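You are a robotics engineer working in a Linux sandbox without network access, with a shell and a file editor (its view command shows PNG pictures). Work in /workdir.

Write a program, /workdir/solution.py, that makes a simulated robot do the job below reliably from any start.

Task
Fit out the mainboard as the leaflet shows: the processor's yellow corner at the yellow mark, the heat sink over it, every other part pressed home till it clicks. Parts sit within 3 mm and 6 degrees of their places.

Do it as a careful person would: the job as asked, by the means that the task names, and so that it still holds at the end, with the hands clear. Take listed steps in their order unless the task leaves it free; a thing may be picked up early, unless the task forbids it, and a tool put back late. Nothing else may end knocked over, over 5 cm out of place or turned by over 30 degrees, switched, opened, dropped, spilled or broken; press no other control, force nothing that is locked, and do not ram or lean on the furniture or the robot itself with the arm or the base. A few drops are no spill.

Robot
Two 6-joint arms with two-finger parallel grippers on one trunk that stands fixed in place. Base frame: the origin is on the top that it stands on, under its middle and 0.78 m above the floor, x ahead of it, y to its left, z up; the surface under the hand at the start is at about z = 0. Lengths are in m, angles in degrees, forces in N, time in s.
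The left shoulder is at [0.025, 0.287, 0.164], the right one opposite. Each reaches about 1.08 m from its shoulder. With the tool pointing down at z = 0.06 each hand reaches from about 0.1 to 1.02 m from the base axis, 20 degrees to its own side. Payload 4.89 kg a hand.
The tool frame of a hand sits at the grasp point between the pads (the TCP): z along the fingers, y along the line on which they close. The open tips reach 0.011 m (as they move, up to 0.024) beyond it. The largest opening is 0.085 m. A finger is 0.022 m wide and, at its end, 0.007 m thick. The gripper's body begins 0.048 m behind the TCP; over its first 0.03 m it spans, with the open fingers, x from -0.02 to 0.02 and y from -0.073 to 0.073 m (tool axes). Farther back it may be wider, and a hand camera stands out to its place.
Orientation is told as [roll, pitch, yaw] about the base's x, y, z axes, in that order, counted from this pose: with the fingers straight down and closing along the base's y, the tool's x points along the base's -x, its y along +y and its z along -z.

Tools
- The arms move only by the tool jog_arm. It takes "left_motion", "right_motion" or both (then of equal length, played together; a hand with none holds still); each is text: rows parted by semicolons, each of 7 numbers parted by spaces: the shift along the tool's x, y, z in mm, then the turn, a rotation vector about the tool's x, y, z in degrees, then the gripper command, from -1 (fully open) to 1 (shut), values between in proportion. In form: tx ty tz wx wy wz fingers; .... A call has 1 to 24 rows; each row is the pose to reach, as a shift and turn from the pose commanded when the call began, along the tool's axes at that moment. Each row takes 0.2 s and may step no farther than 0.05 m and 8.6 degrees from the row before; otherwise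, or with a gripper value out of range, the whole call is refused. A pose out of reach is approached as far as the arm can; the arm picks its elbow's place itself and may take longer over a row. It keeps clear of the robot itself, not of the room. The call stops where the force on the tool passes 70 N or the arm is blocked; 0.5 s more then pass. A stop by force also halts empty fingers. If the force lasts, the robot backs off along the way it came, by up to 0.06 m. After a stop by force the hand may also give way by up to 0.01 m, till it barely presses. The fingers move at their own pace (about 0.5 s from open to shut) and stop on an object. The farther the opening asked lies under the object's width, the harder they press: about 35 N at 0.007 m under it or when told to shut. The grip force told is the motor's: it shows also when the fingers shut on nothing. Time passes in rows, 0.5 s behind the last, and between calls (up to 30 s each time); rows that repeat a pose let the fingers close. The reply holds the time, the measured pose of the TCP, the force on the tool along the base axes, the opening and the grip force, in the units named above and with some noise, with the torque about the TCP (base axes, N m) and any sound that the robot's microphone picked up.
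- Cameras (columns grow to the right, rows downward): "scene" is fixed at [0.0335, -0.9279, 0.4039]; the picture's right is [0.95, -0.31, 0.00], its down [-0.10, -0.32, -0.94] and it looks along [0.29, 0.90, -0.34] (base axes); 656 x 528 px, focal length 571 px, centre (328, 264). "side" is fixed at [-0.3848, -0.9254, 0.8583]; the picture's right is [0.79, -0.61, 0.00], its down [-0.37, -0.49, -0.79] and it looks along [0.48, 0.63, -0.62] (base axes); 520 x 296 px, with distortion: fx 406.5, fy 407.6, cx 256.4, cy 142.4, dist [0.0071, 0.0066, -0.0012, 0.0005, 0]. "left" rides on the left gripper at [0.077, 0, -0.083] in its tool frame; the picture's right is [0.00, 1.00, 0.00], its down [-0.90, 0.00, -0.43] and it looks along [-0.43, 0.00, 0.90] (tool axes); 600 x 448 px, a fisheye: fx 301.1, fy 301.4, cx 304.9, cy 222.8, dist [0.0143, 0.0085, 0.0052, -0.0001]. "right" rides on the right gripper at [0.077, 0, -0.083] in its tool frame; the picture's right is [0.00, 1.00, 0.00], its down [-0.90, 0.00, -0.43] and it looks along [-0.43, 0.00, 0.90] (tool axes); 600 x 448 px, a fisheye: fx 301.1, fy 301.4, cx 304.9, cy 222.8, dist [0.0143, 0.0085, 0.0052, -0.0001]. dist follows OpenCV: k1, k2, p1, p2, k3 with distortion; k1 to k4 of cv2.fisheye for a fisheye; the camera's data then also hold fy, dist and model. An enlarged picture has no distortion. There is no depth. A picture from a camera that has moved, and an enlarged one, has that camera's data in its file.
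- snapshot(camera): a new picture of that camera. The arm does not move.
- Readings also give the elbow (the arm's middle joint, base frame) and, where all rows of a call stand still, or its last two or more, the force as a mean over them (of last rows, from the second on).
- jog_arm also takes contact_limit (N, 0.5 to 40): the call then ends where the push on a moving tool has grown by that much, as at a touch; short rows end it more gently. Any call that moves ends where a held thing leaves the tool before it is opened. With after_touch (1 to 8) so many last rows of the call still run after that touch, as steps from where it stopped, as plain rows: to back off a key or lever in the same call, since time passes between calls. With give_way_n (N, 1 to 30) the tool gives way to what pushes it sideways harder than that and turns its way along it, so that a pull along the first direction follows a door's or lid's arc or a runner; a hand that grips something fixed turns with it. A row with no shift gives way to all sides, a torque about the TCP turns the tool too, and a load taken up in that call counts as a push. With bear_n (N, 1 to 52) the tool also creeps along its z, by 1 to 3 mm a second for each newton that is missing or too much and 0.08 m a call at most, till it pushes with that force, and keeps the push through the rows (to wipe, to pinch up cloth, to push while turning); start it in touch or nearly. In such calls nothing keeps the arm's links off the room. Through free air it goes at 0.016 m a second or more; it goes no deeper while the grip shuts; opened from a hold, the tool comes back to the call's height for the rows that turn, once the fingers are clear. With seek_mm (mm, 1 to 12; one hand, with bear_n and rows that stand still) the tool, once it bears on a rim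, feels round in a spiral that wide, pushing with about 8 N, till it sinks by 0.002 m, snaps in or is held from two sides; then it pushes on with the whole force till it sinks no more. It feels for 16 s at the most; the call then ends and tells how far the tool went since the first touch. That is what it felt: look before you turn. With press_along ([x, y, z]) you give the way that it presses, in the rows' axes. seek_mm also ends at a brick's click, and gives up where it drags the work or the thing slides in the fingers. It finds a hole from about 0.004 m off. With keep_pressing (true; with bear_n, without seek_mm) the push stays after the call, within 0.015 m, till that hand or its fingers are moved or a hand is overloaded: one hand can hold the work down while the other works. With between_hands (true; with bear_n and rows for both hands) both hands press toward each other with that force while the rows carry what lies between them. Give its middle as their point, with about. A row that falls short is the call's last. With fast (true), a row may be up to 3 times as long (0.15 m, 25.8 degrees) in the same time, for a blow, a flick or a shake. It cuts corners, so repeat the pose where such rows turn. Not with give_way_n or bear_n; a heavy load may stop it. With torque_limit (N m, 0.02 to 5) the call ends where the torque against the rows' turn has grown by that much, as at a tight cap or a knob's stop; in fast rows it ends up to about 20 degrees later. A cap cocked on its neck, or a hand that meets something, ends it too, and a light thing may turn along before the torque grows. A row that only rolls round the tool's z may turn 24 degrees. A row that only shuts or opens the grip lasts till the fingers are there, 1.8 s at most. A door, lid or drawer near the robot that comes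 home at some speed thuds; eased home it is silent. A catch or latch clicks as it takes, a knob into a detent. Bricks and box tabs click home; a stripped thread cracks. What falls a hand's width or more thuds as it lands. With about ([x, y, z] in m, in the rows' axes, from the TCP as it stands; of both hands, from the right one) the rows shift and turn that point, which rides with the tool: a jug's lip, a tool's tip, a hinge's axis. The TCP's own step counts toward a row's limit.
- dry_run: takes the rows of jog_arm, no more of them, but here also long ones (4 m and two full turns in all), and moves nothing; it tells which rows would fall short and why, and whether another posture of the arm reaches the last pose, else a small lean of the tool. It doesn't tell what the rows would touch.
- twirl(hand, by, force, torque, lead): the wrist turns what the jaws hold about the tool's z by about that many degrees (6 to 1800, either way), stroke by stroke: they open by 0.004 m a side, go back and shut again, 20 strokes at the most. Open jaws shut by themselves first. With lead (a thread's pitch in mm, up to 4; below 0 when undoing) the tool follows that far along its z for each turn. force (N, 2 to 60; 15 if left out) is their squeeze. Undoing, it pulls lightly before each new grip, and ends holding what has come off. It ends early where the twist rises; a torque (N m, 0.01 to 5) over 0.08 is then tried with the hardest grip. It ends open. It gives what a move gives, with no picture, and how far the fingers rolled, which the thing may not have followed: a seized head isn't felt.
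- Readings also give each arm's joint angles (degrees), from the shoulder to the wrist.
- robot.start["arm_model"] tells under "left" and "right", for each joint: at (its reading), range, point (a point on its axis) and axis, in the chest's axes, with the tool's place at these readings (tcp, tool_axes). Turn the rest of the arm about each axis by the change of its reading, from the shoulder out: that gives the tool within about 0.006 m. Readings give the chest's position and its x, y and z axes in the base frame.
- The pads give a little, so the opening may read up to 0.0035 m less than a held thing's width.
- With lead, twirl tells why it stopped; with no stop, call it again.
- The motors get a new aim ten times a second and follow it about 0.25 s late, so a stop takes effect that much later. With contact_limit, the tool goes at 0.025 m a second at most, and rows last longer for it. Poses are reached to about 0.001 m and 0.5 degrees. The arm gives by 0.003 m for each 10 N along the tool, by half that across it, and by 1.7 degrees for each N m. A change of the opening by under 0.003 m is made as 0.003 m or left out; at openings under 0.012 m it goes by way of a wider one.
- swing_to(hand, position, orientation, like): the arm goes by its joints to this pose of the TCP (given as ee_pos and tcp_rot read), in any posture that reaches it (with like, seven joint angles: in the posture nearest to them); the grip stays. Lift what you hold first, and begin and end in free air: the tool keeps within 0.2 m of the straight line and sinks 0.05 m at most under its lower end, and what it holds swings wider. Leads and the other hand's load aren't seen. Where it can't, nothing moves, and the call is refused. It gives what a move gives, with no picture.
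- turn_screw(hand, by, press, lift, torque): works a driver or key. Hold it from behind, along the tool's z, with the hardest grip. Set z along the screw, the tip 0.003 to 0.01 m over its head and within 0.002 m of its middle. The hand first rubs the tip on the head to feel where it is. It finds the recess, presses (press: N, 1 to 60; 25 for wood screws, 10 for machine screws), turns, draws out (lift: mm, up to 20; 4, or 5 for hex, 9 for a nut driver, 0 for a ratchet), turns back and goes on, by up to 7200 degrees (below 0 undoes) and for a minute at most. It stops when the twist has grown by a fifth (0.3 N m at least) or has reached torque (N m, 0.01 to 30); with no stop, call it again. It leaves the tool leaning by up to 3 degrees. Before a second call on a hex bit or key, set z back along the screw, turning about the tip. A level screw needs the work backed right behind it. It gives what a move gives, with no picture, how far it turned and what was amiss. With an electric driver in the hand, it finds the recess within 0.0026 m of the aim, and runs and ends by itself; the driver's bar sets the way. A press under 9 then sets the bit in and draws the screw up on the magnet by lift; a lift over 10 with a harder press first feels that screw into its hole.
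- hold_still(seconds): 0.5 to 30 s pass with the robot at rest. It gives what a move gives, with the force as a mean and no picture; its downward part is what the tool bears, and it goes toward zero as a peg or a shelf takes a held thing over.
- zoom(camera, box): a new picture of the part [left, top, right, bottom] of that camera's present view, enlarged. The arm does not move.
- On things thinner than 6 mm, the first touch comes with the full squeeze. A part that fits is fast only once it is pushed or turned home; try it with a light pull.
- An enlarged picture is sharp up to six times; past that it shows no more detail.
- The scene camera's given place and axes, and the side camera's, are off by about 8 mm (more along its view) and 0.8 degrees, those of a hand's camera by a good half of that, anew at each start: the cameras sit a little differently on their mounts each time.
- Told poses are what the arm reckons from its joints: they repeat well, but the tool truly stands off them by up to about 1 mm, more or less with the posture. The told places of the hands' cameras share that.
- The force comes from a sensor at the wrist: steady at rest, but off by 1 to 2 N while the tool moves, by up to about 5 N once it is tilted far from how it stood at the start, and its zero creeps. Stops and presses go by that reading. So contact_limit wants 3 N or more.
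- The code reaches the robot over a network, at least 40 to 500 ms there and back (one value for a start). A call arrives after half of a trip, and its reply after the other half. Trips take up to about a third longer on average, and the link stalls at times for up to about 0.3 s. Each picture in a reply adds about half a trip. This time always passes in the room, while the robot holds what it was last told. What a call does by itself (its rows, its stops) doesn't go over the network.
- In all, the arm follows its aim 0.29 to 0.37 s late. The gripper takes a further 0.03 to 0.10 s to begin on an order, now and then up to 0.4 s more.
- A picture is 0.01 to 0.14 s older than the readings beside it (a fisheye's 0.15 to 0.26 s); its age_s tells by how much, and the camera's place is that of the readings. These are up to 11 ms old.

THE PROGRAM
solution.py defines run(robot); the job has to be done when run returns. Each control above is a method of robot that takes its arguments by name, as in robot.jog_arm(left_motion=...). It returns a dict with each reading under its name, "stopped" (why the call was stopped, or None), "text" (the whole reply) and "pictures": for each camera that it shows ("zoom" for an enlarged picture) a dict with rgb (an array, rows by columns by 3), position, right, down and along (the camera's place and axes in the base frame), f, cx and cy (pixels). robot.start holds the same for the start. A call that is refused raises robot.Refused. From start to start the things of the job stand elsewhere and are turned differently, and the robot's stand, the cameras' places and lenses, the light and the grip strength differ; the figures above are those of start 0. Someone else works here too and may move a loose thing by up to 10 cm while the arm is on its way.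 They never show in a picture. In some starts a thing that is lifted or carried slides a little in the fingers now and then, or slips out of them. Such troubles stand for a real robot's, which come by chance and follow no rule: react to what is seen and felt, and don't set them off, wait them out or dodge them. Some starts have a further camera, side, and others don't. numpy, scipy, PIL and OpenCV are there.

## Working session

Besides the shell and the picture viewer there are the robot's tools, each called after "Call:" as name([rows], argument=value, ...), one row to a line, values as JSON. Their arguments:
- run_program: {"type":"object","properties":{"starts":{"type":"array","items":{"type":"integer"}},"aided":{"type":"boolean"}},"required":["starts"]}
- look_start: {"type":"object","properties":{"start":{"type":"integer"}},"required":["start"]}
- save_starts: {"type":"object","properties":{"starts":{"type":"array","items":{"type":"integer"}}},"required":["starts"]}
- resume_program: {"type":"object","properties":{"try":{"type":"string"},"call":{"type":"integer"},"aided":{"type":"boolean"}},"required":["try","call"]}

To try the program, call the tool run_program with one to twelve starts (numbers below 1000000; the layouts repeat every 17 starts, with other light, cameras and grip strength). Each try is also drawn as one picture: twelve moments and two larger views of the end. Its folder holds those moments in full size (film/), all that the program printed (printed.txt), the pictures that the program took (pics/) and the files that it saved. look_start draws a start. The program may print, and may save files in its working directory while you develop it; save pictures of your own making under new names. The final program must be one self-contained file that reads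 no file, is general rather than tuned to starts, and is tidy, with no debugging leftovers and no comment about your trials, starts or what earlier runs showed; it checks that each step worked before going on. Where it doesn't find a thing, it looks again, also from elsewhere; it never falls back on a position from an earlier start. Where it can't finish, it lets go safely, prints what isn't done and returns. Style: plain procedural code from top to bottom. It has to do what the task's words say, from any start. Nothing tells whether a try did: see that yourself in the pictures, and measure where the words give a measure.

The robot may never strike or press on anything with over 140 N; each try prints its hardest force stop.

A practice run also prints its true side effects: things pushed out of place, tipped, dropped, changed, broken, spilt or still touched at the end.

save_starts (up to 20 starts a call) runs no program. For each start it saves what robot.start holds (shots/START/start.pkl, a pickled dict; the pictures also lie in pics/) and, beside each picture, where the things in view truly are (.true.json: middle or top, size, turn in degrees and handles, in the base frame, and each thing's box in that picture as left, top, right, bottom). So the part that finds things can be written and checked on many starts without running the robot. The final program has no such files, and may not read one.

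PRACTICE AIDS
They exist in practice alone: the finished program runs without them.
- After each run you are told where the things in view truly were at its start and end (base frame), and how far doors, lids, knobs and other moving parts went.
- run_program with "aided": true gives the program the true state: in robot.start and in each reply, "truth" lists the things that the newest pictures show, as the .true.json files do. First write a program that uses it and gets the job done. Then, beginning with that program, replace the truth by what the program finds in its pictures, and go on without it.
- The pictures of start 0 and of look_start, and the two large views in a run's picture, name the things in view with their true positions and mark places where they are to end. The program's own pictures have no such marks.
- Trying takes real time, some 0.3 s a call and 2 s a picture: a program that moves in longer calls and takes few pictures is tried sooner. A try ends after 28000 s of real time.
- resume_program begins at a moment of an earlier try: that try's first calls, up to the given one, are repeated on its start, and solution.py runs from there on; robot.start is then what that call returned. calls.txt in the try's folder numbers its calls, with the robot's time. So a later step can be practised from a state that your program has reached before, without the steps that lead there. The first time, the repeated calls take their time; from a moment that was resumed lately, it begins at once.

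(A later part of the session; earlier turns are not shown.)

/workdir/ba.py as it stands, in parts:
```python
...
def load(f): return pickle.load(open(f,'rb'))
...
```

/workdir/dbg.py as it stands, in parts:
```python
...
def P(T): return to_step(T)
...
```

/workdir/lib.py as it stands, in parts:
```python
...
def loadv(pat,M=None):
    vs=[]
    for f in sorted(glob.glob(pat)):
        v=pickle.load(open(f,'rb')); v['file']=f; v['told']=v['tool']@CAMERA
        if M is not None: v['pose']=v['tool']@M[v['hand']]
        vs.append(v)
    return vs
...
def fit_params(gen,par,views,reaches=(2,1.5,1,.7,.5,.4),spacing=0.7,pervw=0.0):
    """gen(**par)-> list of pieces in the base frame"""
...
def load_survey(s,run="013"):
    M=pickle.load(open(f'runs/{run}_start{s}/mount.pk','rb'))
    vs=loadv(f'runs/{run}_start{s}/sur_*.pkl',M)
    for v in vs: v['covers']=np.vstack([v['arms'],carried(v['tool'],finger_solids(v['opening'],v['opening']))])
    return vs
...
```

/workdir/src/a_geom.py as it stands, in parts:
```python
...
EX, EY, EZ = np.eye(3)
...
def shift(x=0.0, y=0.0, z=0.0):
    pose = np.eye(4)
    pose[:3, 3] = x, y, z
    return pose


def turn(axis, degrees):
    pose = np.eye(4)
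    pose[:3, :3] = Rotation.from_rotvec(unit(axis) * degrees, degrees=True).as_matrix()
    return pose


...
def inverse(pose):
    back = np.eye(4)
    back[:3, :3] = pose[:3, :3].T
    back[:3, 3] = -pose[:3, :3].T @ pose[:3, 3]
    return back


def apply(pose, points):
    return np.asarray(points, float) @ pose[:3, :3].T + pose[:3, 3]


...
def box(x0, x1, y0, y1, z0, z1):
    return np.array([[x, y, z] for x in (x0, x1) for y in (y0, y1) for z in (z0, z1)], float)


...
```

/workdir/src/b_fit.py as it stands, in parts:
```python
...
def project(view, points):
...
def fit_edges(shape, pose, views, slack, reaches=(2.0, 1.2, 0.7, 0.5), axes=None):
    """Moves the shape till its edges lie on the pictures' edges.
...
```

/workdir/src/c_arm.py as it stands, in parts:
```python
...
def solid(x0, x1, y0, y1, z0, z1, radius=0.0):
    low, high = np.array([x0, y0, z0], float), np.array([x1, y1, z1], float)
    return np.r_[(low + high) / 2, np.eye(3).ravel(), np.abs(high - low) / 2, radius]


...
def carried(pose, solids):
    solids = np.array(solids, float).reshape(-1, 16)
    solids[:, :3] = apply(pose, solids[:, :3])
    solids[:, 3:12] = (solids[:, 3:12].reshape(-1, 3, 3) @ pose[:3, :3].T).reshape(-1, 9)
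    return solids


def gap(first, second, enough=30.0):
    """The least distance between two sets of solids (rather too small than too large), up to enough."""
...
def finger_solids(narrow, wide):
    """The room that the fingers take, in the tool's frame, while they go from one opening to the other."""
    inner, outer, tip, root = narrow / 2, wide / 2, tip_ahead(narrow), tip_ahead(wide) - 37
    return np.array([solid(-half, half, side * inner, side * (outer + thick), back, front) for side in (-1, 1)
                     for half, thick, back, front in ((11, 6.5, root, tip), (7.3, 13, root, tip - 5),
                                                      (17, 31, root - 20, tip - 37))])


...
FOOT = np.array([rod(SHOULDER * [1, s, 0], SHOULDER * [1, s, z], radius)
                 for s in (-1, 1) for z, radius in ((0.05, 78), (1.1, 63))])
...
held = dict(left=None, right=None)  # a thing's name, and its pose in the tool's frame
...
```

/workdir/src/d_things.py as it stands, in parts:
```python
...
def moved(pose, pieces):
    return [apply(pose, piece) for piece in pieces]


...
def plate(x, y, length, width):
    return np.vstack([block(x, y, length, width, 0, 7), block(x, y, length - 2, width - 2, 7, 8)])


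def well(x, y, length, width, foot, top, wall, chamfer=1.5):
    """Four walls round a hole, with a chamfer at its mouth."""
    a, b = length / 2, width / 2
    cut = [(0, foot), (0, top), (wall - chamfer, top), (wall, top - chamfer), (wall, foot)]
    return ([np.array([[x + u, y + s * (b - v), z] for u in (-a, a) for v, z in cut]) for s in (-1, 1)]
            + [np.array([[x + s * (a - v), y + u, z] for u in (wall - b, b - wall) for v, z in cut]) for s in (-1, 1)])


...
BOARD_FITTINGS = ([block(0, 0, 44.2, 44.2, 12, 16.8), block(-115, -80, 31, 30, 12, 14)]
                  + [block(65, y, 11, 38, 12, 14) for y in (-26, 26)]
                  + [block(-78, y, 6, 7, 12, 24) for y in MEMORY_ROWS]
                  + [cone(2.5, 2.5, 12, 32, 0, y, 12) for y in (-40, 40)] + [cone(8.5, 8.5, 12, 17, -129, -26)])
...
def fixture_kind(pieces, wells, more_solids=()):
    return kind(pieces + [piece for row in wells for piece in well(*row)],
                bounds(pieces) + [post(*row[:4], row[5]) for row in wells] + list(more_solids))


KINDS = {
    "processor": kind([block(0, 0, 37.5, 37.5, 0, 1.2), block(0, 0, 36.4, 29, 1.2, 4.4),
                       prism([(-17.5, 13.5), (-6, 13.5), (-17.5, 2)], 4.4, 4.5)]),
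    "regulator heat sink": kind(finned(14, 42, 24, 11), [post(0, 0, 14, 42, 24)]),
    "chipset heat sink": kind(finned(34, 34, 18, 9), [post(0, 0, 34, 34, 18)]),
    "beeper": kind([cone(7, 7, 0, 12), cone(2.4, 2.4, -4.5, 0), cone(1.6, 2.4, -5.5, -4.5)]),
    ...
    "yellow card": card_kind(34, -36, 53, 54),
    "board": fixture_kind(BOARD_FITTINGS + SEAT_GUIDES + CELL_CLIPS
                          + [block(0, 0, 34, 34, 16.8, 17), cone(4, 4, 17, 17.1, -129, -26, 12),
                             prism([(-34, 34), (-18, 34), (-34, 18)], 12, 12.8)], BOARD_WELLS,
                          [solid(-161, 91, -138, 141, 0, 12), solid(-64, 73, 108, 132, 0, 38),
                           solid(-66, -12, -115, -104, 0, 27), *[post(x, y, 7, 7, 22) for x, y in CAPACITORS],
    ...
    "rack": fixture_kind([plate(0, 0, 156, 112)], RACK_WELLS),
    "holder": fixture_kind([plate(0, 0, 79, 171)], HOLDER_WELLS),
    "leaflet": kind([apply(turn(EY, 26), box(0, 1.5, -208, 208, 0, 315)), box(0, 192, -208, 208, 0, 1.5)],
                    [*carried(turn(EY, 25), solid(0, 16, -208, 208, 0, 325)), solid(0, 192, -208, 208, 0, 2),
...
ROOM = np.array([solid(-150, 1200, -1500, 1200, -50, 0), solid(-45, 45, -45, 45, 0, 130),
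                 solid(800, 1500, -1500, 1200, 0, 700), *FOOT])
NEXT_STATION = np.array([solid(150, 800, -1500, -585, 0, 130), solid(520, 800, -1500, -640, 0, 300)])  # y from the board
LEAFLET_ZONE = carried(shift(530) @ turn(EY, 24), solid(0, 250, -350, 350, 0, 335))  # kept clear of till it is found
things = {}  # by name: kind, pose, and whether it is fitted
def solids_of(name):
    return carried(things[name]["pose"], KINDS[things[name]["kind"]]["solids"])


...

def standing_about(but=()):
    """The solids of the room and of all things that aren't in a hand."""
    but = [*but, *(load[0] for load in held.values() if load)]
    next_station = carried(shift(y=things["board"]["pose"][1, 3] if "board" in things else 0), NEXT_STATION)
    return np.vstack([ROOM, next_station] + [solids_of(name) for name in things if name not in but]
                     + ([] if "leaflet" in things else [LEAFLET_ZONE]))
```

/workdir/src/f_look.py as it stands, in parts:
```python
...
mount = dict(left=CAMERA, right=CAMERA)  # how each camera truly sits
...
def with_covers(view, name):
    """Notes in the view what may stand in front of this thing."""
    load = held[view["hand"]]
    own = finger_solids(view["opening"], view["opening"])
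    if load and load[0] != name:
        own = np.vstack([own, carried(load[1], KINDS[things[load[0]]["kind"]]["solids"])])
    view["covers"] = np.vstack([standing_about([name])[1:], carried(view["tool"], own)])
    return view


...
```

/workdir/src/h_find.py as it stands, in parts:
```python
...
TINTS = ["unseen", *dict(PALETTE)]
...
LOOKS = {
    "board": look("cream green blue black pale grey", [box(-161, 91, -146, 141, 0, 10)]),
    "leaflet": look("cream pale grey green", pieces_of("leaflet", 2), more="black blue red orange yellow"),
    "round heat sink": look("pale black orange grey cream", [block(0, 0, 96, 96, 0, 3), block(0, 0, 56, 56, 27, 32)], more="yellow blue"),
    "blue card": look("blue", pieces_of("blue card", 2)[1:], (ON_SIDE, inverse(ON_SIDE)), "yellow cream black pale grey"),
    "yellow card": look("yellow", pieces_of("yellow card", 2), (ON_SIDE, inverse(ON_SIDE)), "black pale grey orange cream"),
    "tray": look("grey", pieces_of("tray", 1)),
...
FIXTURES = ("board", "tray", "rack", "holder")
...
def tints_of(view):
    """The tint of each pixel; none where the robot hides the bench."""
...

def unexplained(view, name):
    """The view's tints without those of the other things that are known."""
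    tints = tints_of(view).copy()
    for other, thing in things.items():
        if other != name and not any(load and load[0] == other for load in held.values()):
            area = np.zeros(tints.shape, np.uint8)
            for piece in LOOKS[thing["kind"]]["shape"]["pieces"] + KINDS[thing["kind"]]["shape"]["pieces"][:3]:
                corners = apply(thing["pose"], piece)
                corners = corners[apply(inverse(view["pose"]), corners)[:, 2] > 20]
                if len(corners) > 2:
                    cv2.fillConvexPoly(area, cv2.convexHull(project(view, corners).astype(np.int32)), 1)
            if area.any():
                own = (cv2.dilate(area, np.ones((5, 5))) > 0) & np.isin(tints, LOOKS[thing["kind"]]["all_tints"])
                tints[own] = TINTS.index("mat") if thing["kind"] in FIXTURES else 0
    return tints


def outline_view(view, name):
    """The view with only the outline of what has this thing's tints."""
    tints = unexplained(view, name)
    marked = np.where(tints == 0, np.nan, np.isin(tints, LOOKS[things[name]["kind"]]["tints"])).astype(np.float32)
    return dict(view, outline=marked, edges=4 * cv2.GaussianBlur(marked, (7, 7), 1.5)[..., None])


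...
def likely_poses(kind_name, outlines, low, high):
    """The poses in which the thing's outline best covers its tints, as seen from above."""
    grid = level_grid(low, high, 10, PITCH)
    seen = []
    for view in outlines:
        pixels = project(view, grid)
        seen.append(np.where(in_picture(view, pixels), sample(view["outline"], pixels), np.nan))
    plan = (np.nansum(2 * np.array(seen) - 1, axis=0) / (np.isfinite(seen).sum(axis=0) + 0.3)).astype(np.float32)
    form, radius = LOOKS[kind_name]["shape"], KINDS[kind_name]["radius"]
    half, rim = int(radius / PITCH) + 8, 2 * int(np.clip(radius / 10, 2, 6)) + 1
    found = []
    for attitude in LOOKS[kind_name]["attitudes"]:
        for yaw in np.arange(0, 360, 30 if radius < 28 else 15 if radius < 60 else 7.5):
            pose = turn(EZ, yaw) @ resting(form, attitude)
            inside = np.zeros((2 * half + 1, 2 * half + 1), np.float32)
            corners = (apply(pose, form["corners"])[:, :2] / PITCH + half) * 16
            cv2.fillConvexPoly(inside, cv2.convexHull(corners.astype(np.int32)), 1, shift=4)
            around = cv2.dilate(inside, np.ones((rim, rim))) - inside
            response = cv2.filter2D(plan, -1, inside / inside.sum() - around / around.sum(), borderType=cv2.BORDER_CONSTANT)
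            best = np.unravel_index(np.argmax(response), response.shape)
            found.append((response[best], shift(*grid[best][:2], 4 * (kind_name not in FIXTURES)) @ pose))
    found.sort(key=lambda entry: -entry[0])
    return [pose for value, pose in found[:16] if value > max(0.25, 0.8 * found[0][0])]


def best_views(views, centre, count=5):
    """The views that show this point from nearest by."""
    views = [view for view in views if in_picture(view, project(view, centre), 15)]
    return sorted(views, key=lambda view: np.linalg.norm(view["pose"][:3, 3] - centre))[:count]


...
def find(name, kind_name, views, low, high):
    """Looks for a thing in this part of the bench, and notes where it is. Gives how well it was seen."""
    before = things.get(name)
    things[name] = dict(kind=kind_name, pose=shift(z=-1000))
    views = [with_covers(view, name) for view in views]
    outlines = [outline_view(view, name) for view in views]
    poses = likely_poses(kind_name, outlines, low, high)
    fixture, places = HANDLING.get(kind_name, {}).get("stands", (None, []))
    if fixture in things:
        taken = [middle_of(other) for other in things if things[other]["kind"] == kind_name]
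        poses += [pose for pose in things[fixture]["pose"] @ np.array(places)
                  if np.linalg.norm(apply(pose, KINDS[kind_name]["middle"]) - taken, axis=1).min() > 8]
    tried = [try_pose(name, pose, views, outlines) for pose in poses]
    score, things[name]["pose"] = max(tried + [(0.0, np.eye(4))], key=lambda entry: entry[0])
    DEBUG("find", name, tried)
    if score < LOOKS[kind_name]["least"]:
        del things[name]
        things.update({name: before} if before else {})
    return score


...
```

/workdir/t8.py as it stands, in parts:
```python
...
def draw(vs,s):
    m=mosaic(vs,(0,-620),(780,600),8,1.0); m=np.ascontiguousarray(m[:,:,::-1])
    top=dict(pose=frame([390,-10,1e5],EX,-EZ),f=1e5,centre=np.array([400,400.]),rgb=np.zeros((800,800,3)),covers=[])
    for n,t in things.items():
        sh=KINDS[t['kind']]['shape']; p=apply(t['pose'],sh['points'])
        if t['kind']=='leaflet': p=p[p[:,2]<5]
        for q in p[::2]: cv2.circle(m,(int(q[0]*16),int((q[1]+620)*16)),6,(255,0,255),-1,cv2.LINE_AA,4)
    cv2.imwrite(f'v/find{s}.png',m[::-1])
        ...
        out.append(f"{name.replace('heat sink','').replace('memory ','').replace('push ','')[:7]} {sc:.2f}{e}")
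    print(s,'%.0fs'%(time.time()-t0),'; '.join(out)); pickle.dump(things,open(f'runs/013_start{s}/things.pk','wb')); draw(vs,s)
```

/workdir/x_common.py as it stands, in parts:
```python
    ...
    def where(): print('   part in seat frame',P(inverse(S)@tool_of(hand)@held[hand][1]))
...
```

View /workdir/v/s.png

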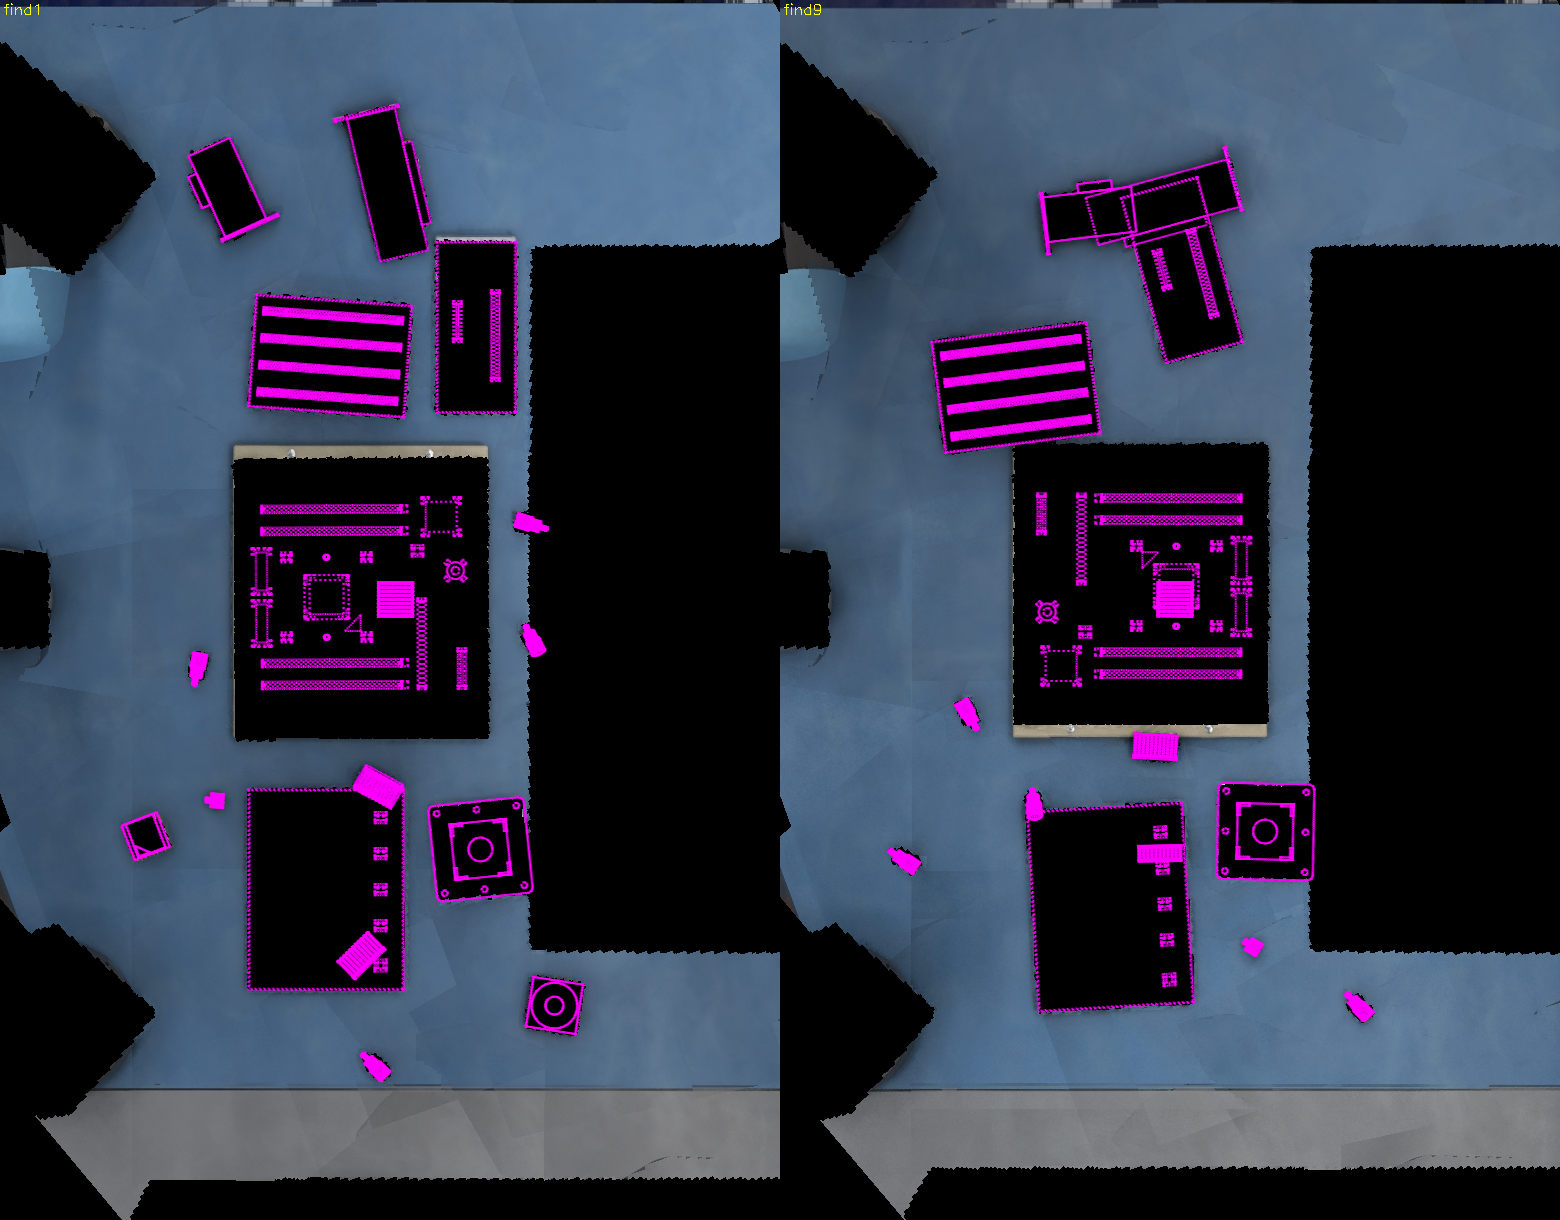

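```bash
cd /workdir; cat > t6.py <<'EOF'
exec(open('lib.py').read())
for s in(1,2,4):
    M=pickle.load(open(f'runs/013_start{s}/mount.pk','rb')); vs=loadv(f'runs/013_start{s}/cal_right*.pkl',M)
    for v in vs: v['covers']=carried(v['tool'],finger_solids(85,85))
    B,sc=fit_edges(KINDS['board']['shape'],shift(394.7),vs,(2,2,1,.3,.3,1),(3,2,1.2,.7,.5)); print(P(B),sc)
    vs=load_survey(s)
    def g(x0,x1,y0,y1,z): return [apply(B,box(x0,x1,y0,y1,0,z))]
    fit_params(g,dict(x0=-161,x1=92,y0=-137,y1=155,z=10),vs,(3,2,1.2,.7),2)
    if s==1:
        H,sc=fit_edges(KINDS['holder']['shape'],shift(476,280),vs,(2,2,.01,.01,.01,1),(4,3,2,1.2,.7,.5)); print(P(H),sc)
        def g(x0,x1,y0,y1,ax,ay,bx,by,top): return moved(H,[plate((x0+x1)/2,(y0+y1)/2,x1-x0,y1-y0)]+well(ax,ay,8.2,91,8,top,3)+well(bx,by,8.2,41,8,top,3))
        fit_params(g,dict(x0=-39.5,x1=39.5,y0=-85.5,y1=89,ax=19,ay=-8.5,bx=-19,by=5.5,top=17),[v for v in vs if v['hand']=='left'],(3,2,1.2,.7),1)
        H,sc=fit_edges(KINDS['rack']['shape'],shift(330,243.5)@turn(EZ,-4),vs,(2,2,.01,.01,.01,1),(4,3,2,1.2,.7,.5)); print(P(H),sc)
        def g(x0,x1,y0,y1): return moved(H,[plate((x0+x1)/2,(y0+y1)/2,x1-x0,y1-y0)])
        fit_params(g,dict(x0=-78,x1=78,y0=-56,y1=56),[v for v in vs if v['hand']=='left'],(3,2,1.2,.7),1)
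EOF
(ulimit -v 3000000; python3 -u t6.py 2>&1 | tail -18)
```

```text
[395.18  -0.1   -0.23   0.05   0.02  -0.09] 0.5868956366857836
{'x0': -162.08, 'x1': 92.13, 'y0': -137.99, 'y1': 153.97, 'z': 7.73} score 0.62
[475.92 279.73  -0.    -0.     0.    -0.02] 0.235438610371018
{'x0': -41.02, 'x1': 39.67, 'y0': -84.91, 'y1': 85.5, 'ax': 19.51, 'ay': -8.79, 'bx': -18.6, 'by': 5.08, 'top': 15.87} score 0.35
[329.69 243.34   0.     0.    -0.    -4.03] 0.20701597860658977
{'x0': -77.55, 'x1': 78.89, 'y0': -56.29, 'y1': 56.17} score 0.32
[395.13  -0.03  -0.27   0.03   0.     0.07] 0.5981156627797446
{'x0': -162.21, 'x1': 91.84, 'y0': -137.51, 'y1': 154.11, 'z': 7.87} score 0.55
[394.96  -0.48  -0.66  -0.07  -0.01  -0.32] 0.44437510625561943
{'x0': -161.92, 'x1': 92.49, 'y0': -138.42, 'y1': 154.97, 'z': 7.2} score 0.36
```

```bash
cd /workdir; python3 - <<'EOF'
s=open('src/d_things.py').read()
s=s.replace('''"board": fixture_kind(BOARD_FITTINGS''','''"board": fixture_kind([box(-162, 92, -138, 154, 0, 8)] + BOARD_FITTINGS''').replace('solid(-161, 91, -138, 141, 0, 12)','solid(-150, 80, -114, 130, 0, 12)')
s=s.replace('''[apply(turn(EY, 26), box(0, 1.5, -208, 208, 0, 315)), box(0, 192, -208, 208, 0, 1.5)]''','''[box(0, 192, -208, 208, 0, 1.5), apply(turn(EY, 26), box(0, 1.5, -208, 208, 0, 315))]''')
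s=s.replace('plate(0, 0, 79, 171)','plate(0, 0, 80, 170.5)')
a=s.index('def standing_about')
s=s[:a]+'''def in_hand(name):
    return any(load and load[0] == name for load in held.values())


def on_bench(but=()):
    """The solids of the arms' feet and of all things that aren't in a hand."""
    return np.vstack([FOOT] + [solids_of(name) for name in things if name not in but and not in_hand(name)])


def standing_about(but=()):
    """All solids that an arm has to keep clear of, apart from the arms."""
    next_station = carried(shift(y=things["board"]["pose"][1, 3] if "board" in things else 0), NEXT_STATION)
    return np.vstack([ROOM, next_station, on_bench(but)] + ([] if "leaflet" in things else [LEAFLET_ZONE]))
'''
s=s.replace('solid(800, 1500, -1500, 1200, 0, 700), *FOOT])','solid(800, 1500, -1500, 1200, 0, 700)])')
open('src/d_things.py','w').write(s)
s=open('src/f_look.py').read()
s=s.replace('standing_about([name])[1:]','on_bench([name])')
open('src/f_look.py','w').write(s)
s=open('src/h_find.py').read()
s=s.replace('[box(-161, 91, -146, 141, 0, 10)]),','[box(-162, 92, -138, 154, 0, 8), box(-150, 80, -114, 130, 8, 12)],\n                  more="yellow"),')
s=s.replace('more="yellow blue")','more="yellow")').replace('"yellow cream black pale grey"','"pale"').replace('"black pale grey orange cream"','"pale cream"')
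a=s.index('def unexplained'); b=s.index('def outline_view')
s=s[:a]+'''def unexplained(view, name):
    """The view's tints without those of the other known things. A thing's bright tints are on its last piece."""
    tints = tints_of(view).copy()
    for other, thing in things.items():
        seen = LOOKS[thing["kind"]]
        for piece in seen["shape"]["pieces"] if other != name and not in_hand(other) else []:
            corners = apply(thing["pose"], piece)
            corners = corners[apply(inverse(view["pose"]), corners)[:, 2] > 20]
            if len(corners) > 2:
                area, outline = np.zeros(tints.shape, np.uint8), cv2.convexHull(project(view, corners).astype(np.int32))
                cv2.polylines(cv2.fillConvexPoly(area, outline, 1), [outline], True, 1, 4)
                own = [n for n in seen["all_tints"] if n < TINTS.index("orange") or piece is seen["shape"]["pieces"][-1]]
                under = tints[area > 0]
                tints[area > 0] = np.where(np.isin(under, own), TINTS.index("mat") * (thing["kind"] in FIXTURES), under)
    return tints


'''+s[b:]
s=s.replace('''shift(*grid[best][:2], 4 * (kind_name not in FIXTURES)) @ pose))''','''shift(*grid[best][:2]) @ pose))''')
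s=s.replace('''def best_views(''','''def raised(kind_name, pose):
    """The pose lifted till the thing is no longer inside a fixture."""
    below = np.vstack([ROOM[:1]] + [solids_of(name) for name in FIXTURES if name in things and name != kind_name])
    while kind_name not in (*FIXTURES, "leaflet") and gap(carried(pose, KINDS[kind_name]["solids"]), below, 1) < -1.5:
        pose = shift(z=1.5) @ pose
    return pose


def best_views(''')
s=s.replace("    poses = likely_poses(kind_name, outlines, low, high)\n","    poses = [raised(kind_name, pose) for pose in likely_poses(kind_name, outlines, low, high)]\n")
open('src/h_find.py','w').write(s)
s=open('t8.py').read()
s=s.replace("; draw(vs,s)","; draw(load_survey(s),s)")
open('t8.py','w').write(s)
EOF
cat > par.sh <<'EOF'
#!/bin/bash
# par.sh script starts...
f=$1; shift; printf '%s\n' "$@" | OMP_NUM_THREADS=1 OPENBLAS_NUM_THREADS=1 xargs -P2 -n1 python3 $f
EOF
chmod +x par.sh; ./par.sh t8.py 1 9 2 8
```

```text
1 39s board 0.72; leaflet 0.33; round  0.34/565!!; blue ca 0.85; yellow  1.07; tray 0.52; rack 0.77; holder 0.61; stick 1 0.77/1; stick 2 0.68/1; stick 3 0.64/1; stick 4 0.62/1; fan 1.02/1; process 0.70/136!!; chipset 0.74/2; regulat 0.79/3; regulat 0.50/8!!; pin 1 0.90/1; pin 2 0.86/1; pin 3 0.88/1; pin 4 0.90/1; coin ce 0.56/529!!; beeper 0.81/441!!
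9 39s board 0.68; leaflet 0.00/NONE!!; round  0.83/2; blue ca 1.03; yellow  0.98; tray 0.85; rack 0.64; holder 0.79; stick 1 0.82/3; stick 2 0.70/1; stick 3 0.68/1; stick 4 0.67/1; fan 0.83/4!!; process 0.78/1; chipset 0.88/5!!; regulat 0.90/2; regulat 0.85/4!!; pin 1 0.93/4!!; pin 2 0.85/1; pin 3 0.83/1; pin 4 0.80/2; coin ce 0.89/1; beeper 0.89/3
2 37s board 0.75; leaflet 0.00/NONE!!; round  0.92/2; blue ca 0.99; yellow  1.11; tray 0.82; rack 0.73; holder 0.79; stick 1 0.69/1; stick 2 0.68/1; stick 3 0.65/410!!; stick 4 0.63/1; fan 0.74/2; process 0.97/1; chipset 0.95/5!!; regulat 1.07/1; regulat 1.01/1; pin 1 0.91/1; pin 2 0.85/1; pin 3 0.80/1; pin 4 0.71/1; coin ce 1.19/2; beeper 1.06/4!!
8 39s board 0.61; leaflet 0.00/NONE!!; round  0.95/1; blue ca 0.98; yellow  1.03; tray 0.86; rack 0.70; holder 0.70; stick 1 0.72/3; stick 2 0.70/3; stick 3 0.68/3!!; stick 4 0.66/3!!; fan 0.85/2; process 0.94/1; chipset 0.88/6!!; regulat 1.06/2; regulat 0.97/2; pin 1 0.89/2; pin 2 0.82/1; pin 3 0.96/2; pin 4 0.88/2; coin ce 1.18/1; beeper 1.02/1
```

```bash
cd /workdir && ls && wc -l src/*.py
```

```text
__pycache__
ba.py
bak
base.py
cal_left_1.npy
cal_right_1.npy
dbg.py
dev.py
e1.py
e2.py
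e3.py
e4.py
e5.py
grid.py
lib.py
m1.py
m2.py
m3.py
meas.py
mk.sh
mock.py
mont.py
par.sh
pics
runs
s1.py
shots
show.sh
solution.py
src
start0
sweep.py
t1.py
t2.py
t3.py
t4.py
t5.py
t6.py
t7.py
t8.py
v
x_common.py
  135 src/a_geom.py
  110 src/b_fit.py
  200 src/c_arm.py
  146 src/d_things.py
  131 src/e_move.py
   90 src/f_look.py
  174 src/g_plan.py
  115 src/h_calib.py
  191 src/h_find.py
  104 src/i_handle.py
 1396 total
```

```bash
cd /workdir && cat src/a_geom.py src/b_fit.py
```

```text
"""Fits out the mainboard as its leaflet shows.

Lengths are in mm, angles in degrees, poses are 4 x 4 matrices in the base frame.
"""
import cv2
import numpy as np
from scipy.optimize import least_squares
from scipy.spatial import ConvexHull, cKDTree
from scipy.spatial.transform import Rotation

# ---------------------------------------------------------------- poses

EX, EY, EZ = np.eye(3)


def unit(v):
    v = np.asarray(v, float)
    return v / (np.linalg.norm(v, axis=-1, keepdims=True) + 1e-12)


def shift(x=0.0, y=0.0, z=0.0):
    pose = np.eye(4)
    pose[:3, 3] = x, y, z
    return pose


def turn(axis, degrees):
    pose = np.eye(4)
    pose[:3, :3] = Rotation.from_rotvec(unit(axis) * degrees, degrees=True).as_matrix()
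    return pose


def frame(origin, x_axis, z_axis):
    """The pose with this z axis, and its x axis as near to the given one as can be."""
    z = unit(z_axis)
    x = unit(x_axis - z * (z @ x_axis))
    pose = shift(*origin)
    pose[:3, :3] = np.column_stack([x, np.cross(z, x), z])
    return pose


def inverse(pose):
    back = np.eye(4)
    back[:3, :3] = pose[:3, :3].T
    back[:3, 3] = -pose[:3, :3].T @ pose[:3, 3]
    return back


def apply(pose, points):
    return np.asarray(points, float) @ pose[:3, :3].T + pose[:3, 3]


def from_step(step):
    """The pose for a shift (mm) and a rotation vector (degrees)."""
    pose = shift(*step[:3])
    pose[:3, :3] = Rotation.from_rotvec(step[3:], degrees=True).as_matrix()
    return pose


def to_step(pose):
    return np.r_[pose[:3, 3], Rotation.from_matrix(pose[:3, :3]).as_rotvec(degrees=True)]


def angle_between(a, b):
    return np.degrees(np.arccos(np.clip(unit(a) @ unit(b), -1, 1)))


def heading(v):
    return np.degrees(np.arctan2(v[1], v[0]))


def wrapped(degrees, period=360.0):
    return (degrees + period / 2) % period - period / 2


# ---------------------------------------------------------------- shapes made of convex pieces


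def box(x0, x1, y0, y1, z0, z1):
    return np.array([[x, y, z] for x in (x0, x1) for y in (y0, y1) for z in (z0, z1)], float)


def block(x, y, length, width, z0, z1):
    return box(x - length / 2, x + length / 2, y - width / 2, y + width / 2, z0, z1)


def cone(r0, r1, z0, z1, x=0.0, y=0.0, sides=24):
    a = np.arange(sides) * 2 * np.pi / sides
    return np.vstack([np.c_[x + r * np.cos(a), y + r * np.sin(a), np.full(sides, z)] for r, z in ((r0, z0), (r1, z1))])


def prism(outline, z0, z1):
    return np.array([[x, y, z] for x, y in outline for z in (z0, z1)], float)


def make_shape(pieces, spacing=1.0):
    """Lists each convex piece's planes, and points along its edges with the normals of the two faces there."""
    corners = np.vstack(pieces)
    planes, rows, first = [], [], 0
    for number, piece in enumerate(pieces):
        hull = ConvexHull(piece)
        planes.append(np.unique(hull.equations.round(5), axis=0))
        for a, neighbours in enumerate(hull.neighbors):
            for k, b in enumerate(neighbours):
                n1, n2 = hull.equations[a, :3], hull.equations[b, :3]
                if b > a and n1 @ n2 < 0.9999:
                    i, j = np.delete(hull.simplices[a], k)
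                    count = max(1, round(np.linalg.norm(piece[i] - piece[j]) / spacing))
                    rows += [[first + i, first + j, (n + 0.5) / count, number, *n1, *n2] for n in range(count)]
        first += len(piece)
    rows = np.array(rows)
    ends, share = rows[:, :2].astype(int), rows[:, 2:3]
    start, stop = corners[ends[:, 0]], corners[ends[:, 1]]
    return dict(pieces=pieces, corners=corners, planes=planes, ends=ends, share=share, piece=rows[:, 3].astype(int),
                points=start + share * (stop - start), along=unit(stop - start), n1=rows[:, 4:7], n2=rows[:, 7:10])


def entry_depth(planes, origins, rays):
    """How far along each ray it enters a convex piece; infinite where it misses."""
    slope = rays @ planes[:, :3].T
    height = origins @ planes[:, :3].T + planes[:, 3]
    t = -height / np.where(np.abs(slope) < 1e-9, 1e-9, slope)
    enter = np.where(slope < 0, t, -np.inf).max(axis=1)
    leave = np.where(slope > -1e-9, t, np.inf).min(axis=1)
    return np.where((enter < leave) & (leave > 0), enter, np.inf)


def hidden(shape, pose, points, eye):
    """Which of these points the shape hides from the eye."""
    back = inverse(pose)
    points, eye = apply(back, points), apply(back, eye)
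    blocked = np.zeros(len(points), bool)
    for planes in shape["planes"]:
        blocked |= entry_depth(planes, points, eye - points) < 1
    return blocked


# ---------------------------------------------------------------- pictures and fitting shapes to them


def project(view, points):
    q = apply(inverse(view["pose"]), points)
    flat = q[..., :2] / np.maximum(q[..., 2:], 1e-6)
    if "dist" in view:
        r = np.hypot(q[..., 0], q[..., 1])[..., None] + 1e-9
        theta = np.arctan2(r, q[..., 2:])
        flat = q[..., :2] / r * theta * np.polyval([*view["dist"][::-1], 1], theta ** 2)
    return flat * view["f"] + view["centre"]


def rays(view, pixels):
    """Directions, in the base frame, of the rays through these pixels of an enlarged picture."""
    flat = (np.asarray(pixels, float) - view["centre"]) / view["f"]
    return unit(np.concatenate([flat, np.ones(flat.shape[:-1] + (1,))], axis=-1)) @ view["pose"][:3, :3].T


def on_level(view, pixels, z):
    eye, ray = view["pose"][:3, 3], rays(view, pixels)
    return eye + ray * (z - eye[2]) / ray[..., 2:]


def in_picture(view, pixels, margin=3):
    rows, columns = view["rgb"].shape[:2]
    return (pixels >= margin).all(axis=-1) & (pixels[..., 0] < columns - margin) & (pixels[..., 1] < rows - margin)


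def sample(image, pixels):
    grid = pixels.reshape(pixels.shape[0], -1, 2).astype(np.float32)
    values = cv2.remap(image, grid, None, cv2.INTER_LINEAR, borderMode=cv2.BORDER_REPLICATE)
    return values.reshape(pixels.shape[:-1] + image.shape[2:])


def edge_image(view):
    """The picture on a scale on which edges between dark faces count too."""
    if "edges" not in view:
        view["edges"] = np.sqrt(cv2.GaussianBlur(view["rgb"].astype(np.float32), (0, 0), 0.9) + 8)
    return view["edges"]


def visible_edges(shape, pose, view):
    """Numbers of the shape's edge points that this picture shows."""
    eye = view["pose"][:3, 3]
    to_eye = unit(apply(inverse(pose), eye) - shape["points"])
    facing1, facing2 = (np.sum(shape[n] * to_eye, axis=1) for n in ("n1", "n2"))
    crease = (np.sum(shape["n1"] * shape["n2"], axis=1) < 0.8) & (facing1 > 0) & (facing2 > 0) & ("outline" not in view)
    chosen = np.flatnonzero((crease | (facing1 * facing2 < 0)) & (np.abs(np.sum(shape["along"] * to_eye, axis=1)) < 0.97))
    chosen = chosen[in_picture(view, project(view, apply(pose, shape["points"][chosen])))]
    lifted = apply(pose, shape["points"][chosen] + 0.06 * unit(shape["n1"] + shape["n2"])[chosen])
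    return chosen[~(hidden(shape, pose, lifted, eye) | behind(view["covers"], lifted, eye))]


def match_edges(shape, pose, view, chosen, reach):
    """Looks across each edge point, as far as reach, for the picture's edge.

    Gives the normal of the plane through the eye and the edge found, and how clear that edge is (0 to 1).
    """
    points = apply(pose, shape["points"][chosen])
    at = project(view, points)
    along = unit(project(view, points + 0.1 * shape["along"][chosen] @ pose[:3, :3].T) - at)
    across = np.c_[-along[:, 1], along[:, 0]]
    span = max(2.5, reach * view["f"] / np.median(np.linalg.norm(points - view["pose"][:3, 3], axis=1)))
    offsets = np.arange(-np.ceil(span) - 2, np.ceil(span) + 3)
    line = at[:, None] + offsets[:, None] * across[:, None]
    profile = sum(sample(edge_image(view), line + s * along[:, None]) for s in (-2, 0, 2)) / 3
    slope = np.linalg.norm(profile[:, 2:] - profile[:, :-2], axis=2) / 2
    before, middle, after = slope[:, :-2], slope[:, 1:-1], slope[:, 2:]
    clear = np.where((middle >= before) & (middle > after), middle ** 2 / (middle ** 2 + 0.2 ** 2), 0)
    best = np.argmax(clear * np.exp(-(offsets[2:-2] / span) ** 2), axis=1)
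    before, middle, after, clear = (a[np.arange(len(best)), best] for a in (before, middle, after, clear))
    fraction = np.clip(np.nan_to_num((before - after) / (2 * (before - 2 * middle + after) - 1e-9)), -0.5, 0.5)
    found = at + (offsets[2:-2][best] + fraction)[:, None] * across
    return unit(np.cross(rays(view, found), rays(view, found + along))), clear


def fit_edges(shape, pose, views, slack, reaches=(2.0, 1.2, 0.7, 0.5), axes=None):
    """Moves the shape till its edges lie on the pictures' edges.

    slack tells how far it may well be off: three shifts and three turns about the given axes (else its own).
    Gives the pose, and the share of its edges that the pictures bear out.
    """
    axes = pose if axes is None else axes
    moved, score = np.zeros(6), 0.0
    stiffness = np.diag(1 / np.maximum(np.array(slack, float), 1e-3) ** 2)
    for reach in reaches:
        seen = []
        for view in views:
            chosen = visible_edges(shape, pose, view)
            if len(chosen) > 3:
                seen.append((chosen, *match_edges(shape, pose, view, chosen, reach),
                             np.tile(view["pose"][:3, 3], (len(chosen), 1))))
        if not seen:
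            return pose, 0.0
        chosen, normals, clear, eyes = (np.concatenate(column) for column in zip(*seen))
        for _ in range(5):
            points = apply(pose, shape["points"][chosen])
            miss = np.sum(normals * (points - eyes), axis=1)
            weight = clear / (1 + (miss / (0.4 * reach)) ** 2) ** 2 * 300 * len(seen) / len(miss)
            local = normals @ axes[:3, :3]
            slopes = np.c_[local, np.radians(np.cross(apply(inverse(axes), points), local))]
            step = -np.linalg.solve(slopes.T @ (slopes * weight[:, None]) + stiffness,
                                    slopes.T @ (weight * miss) + stiffness @ moved)
            pose = axes @ from_step(step) @ inverse(axes) @ pose
            moved += step
        score = np.mean(clear * np.exp(-(miss / (0.7 * reach)) ** 2))
    return pose, score
```

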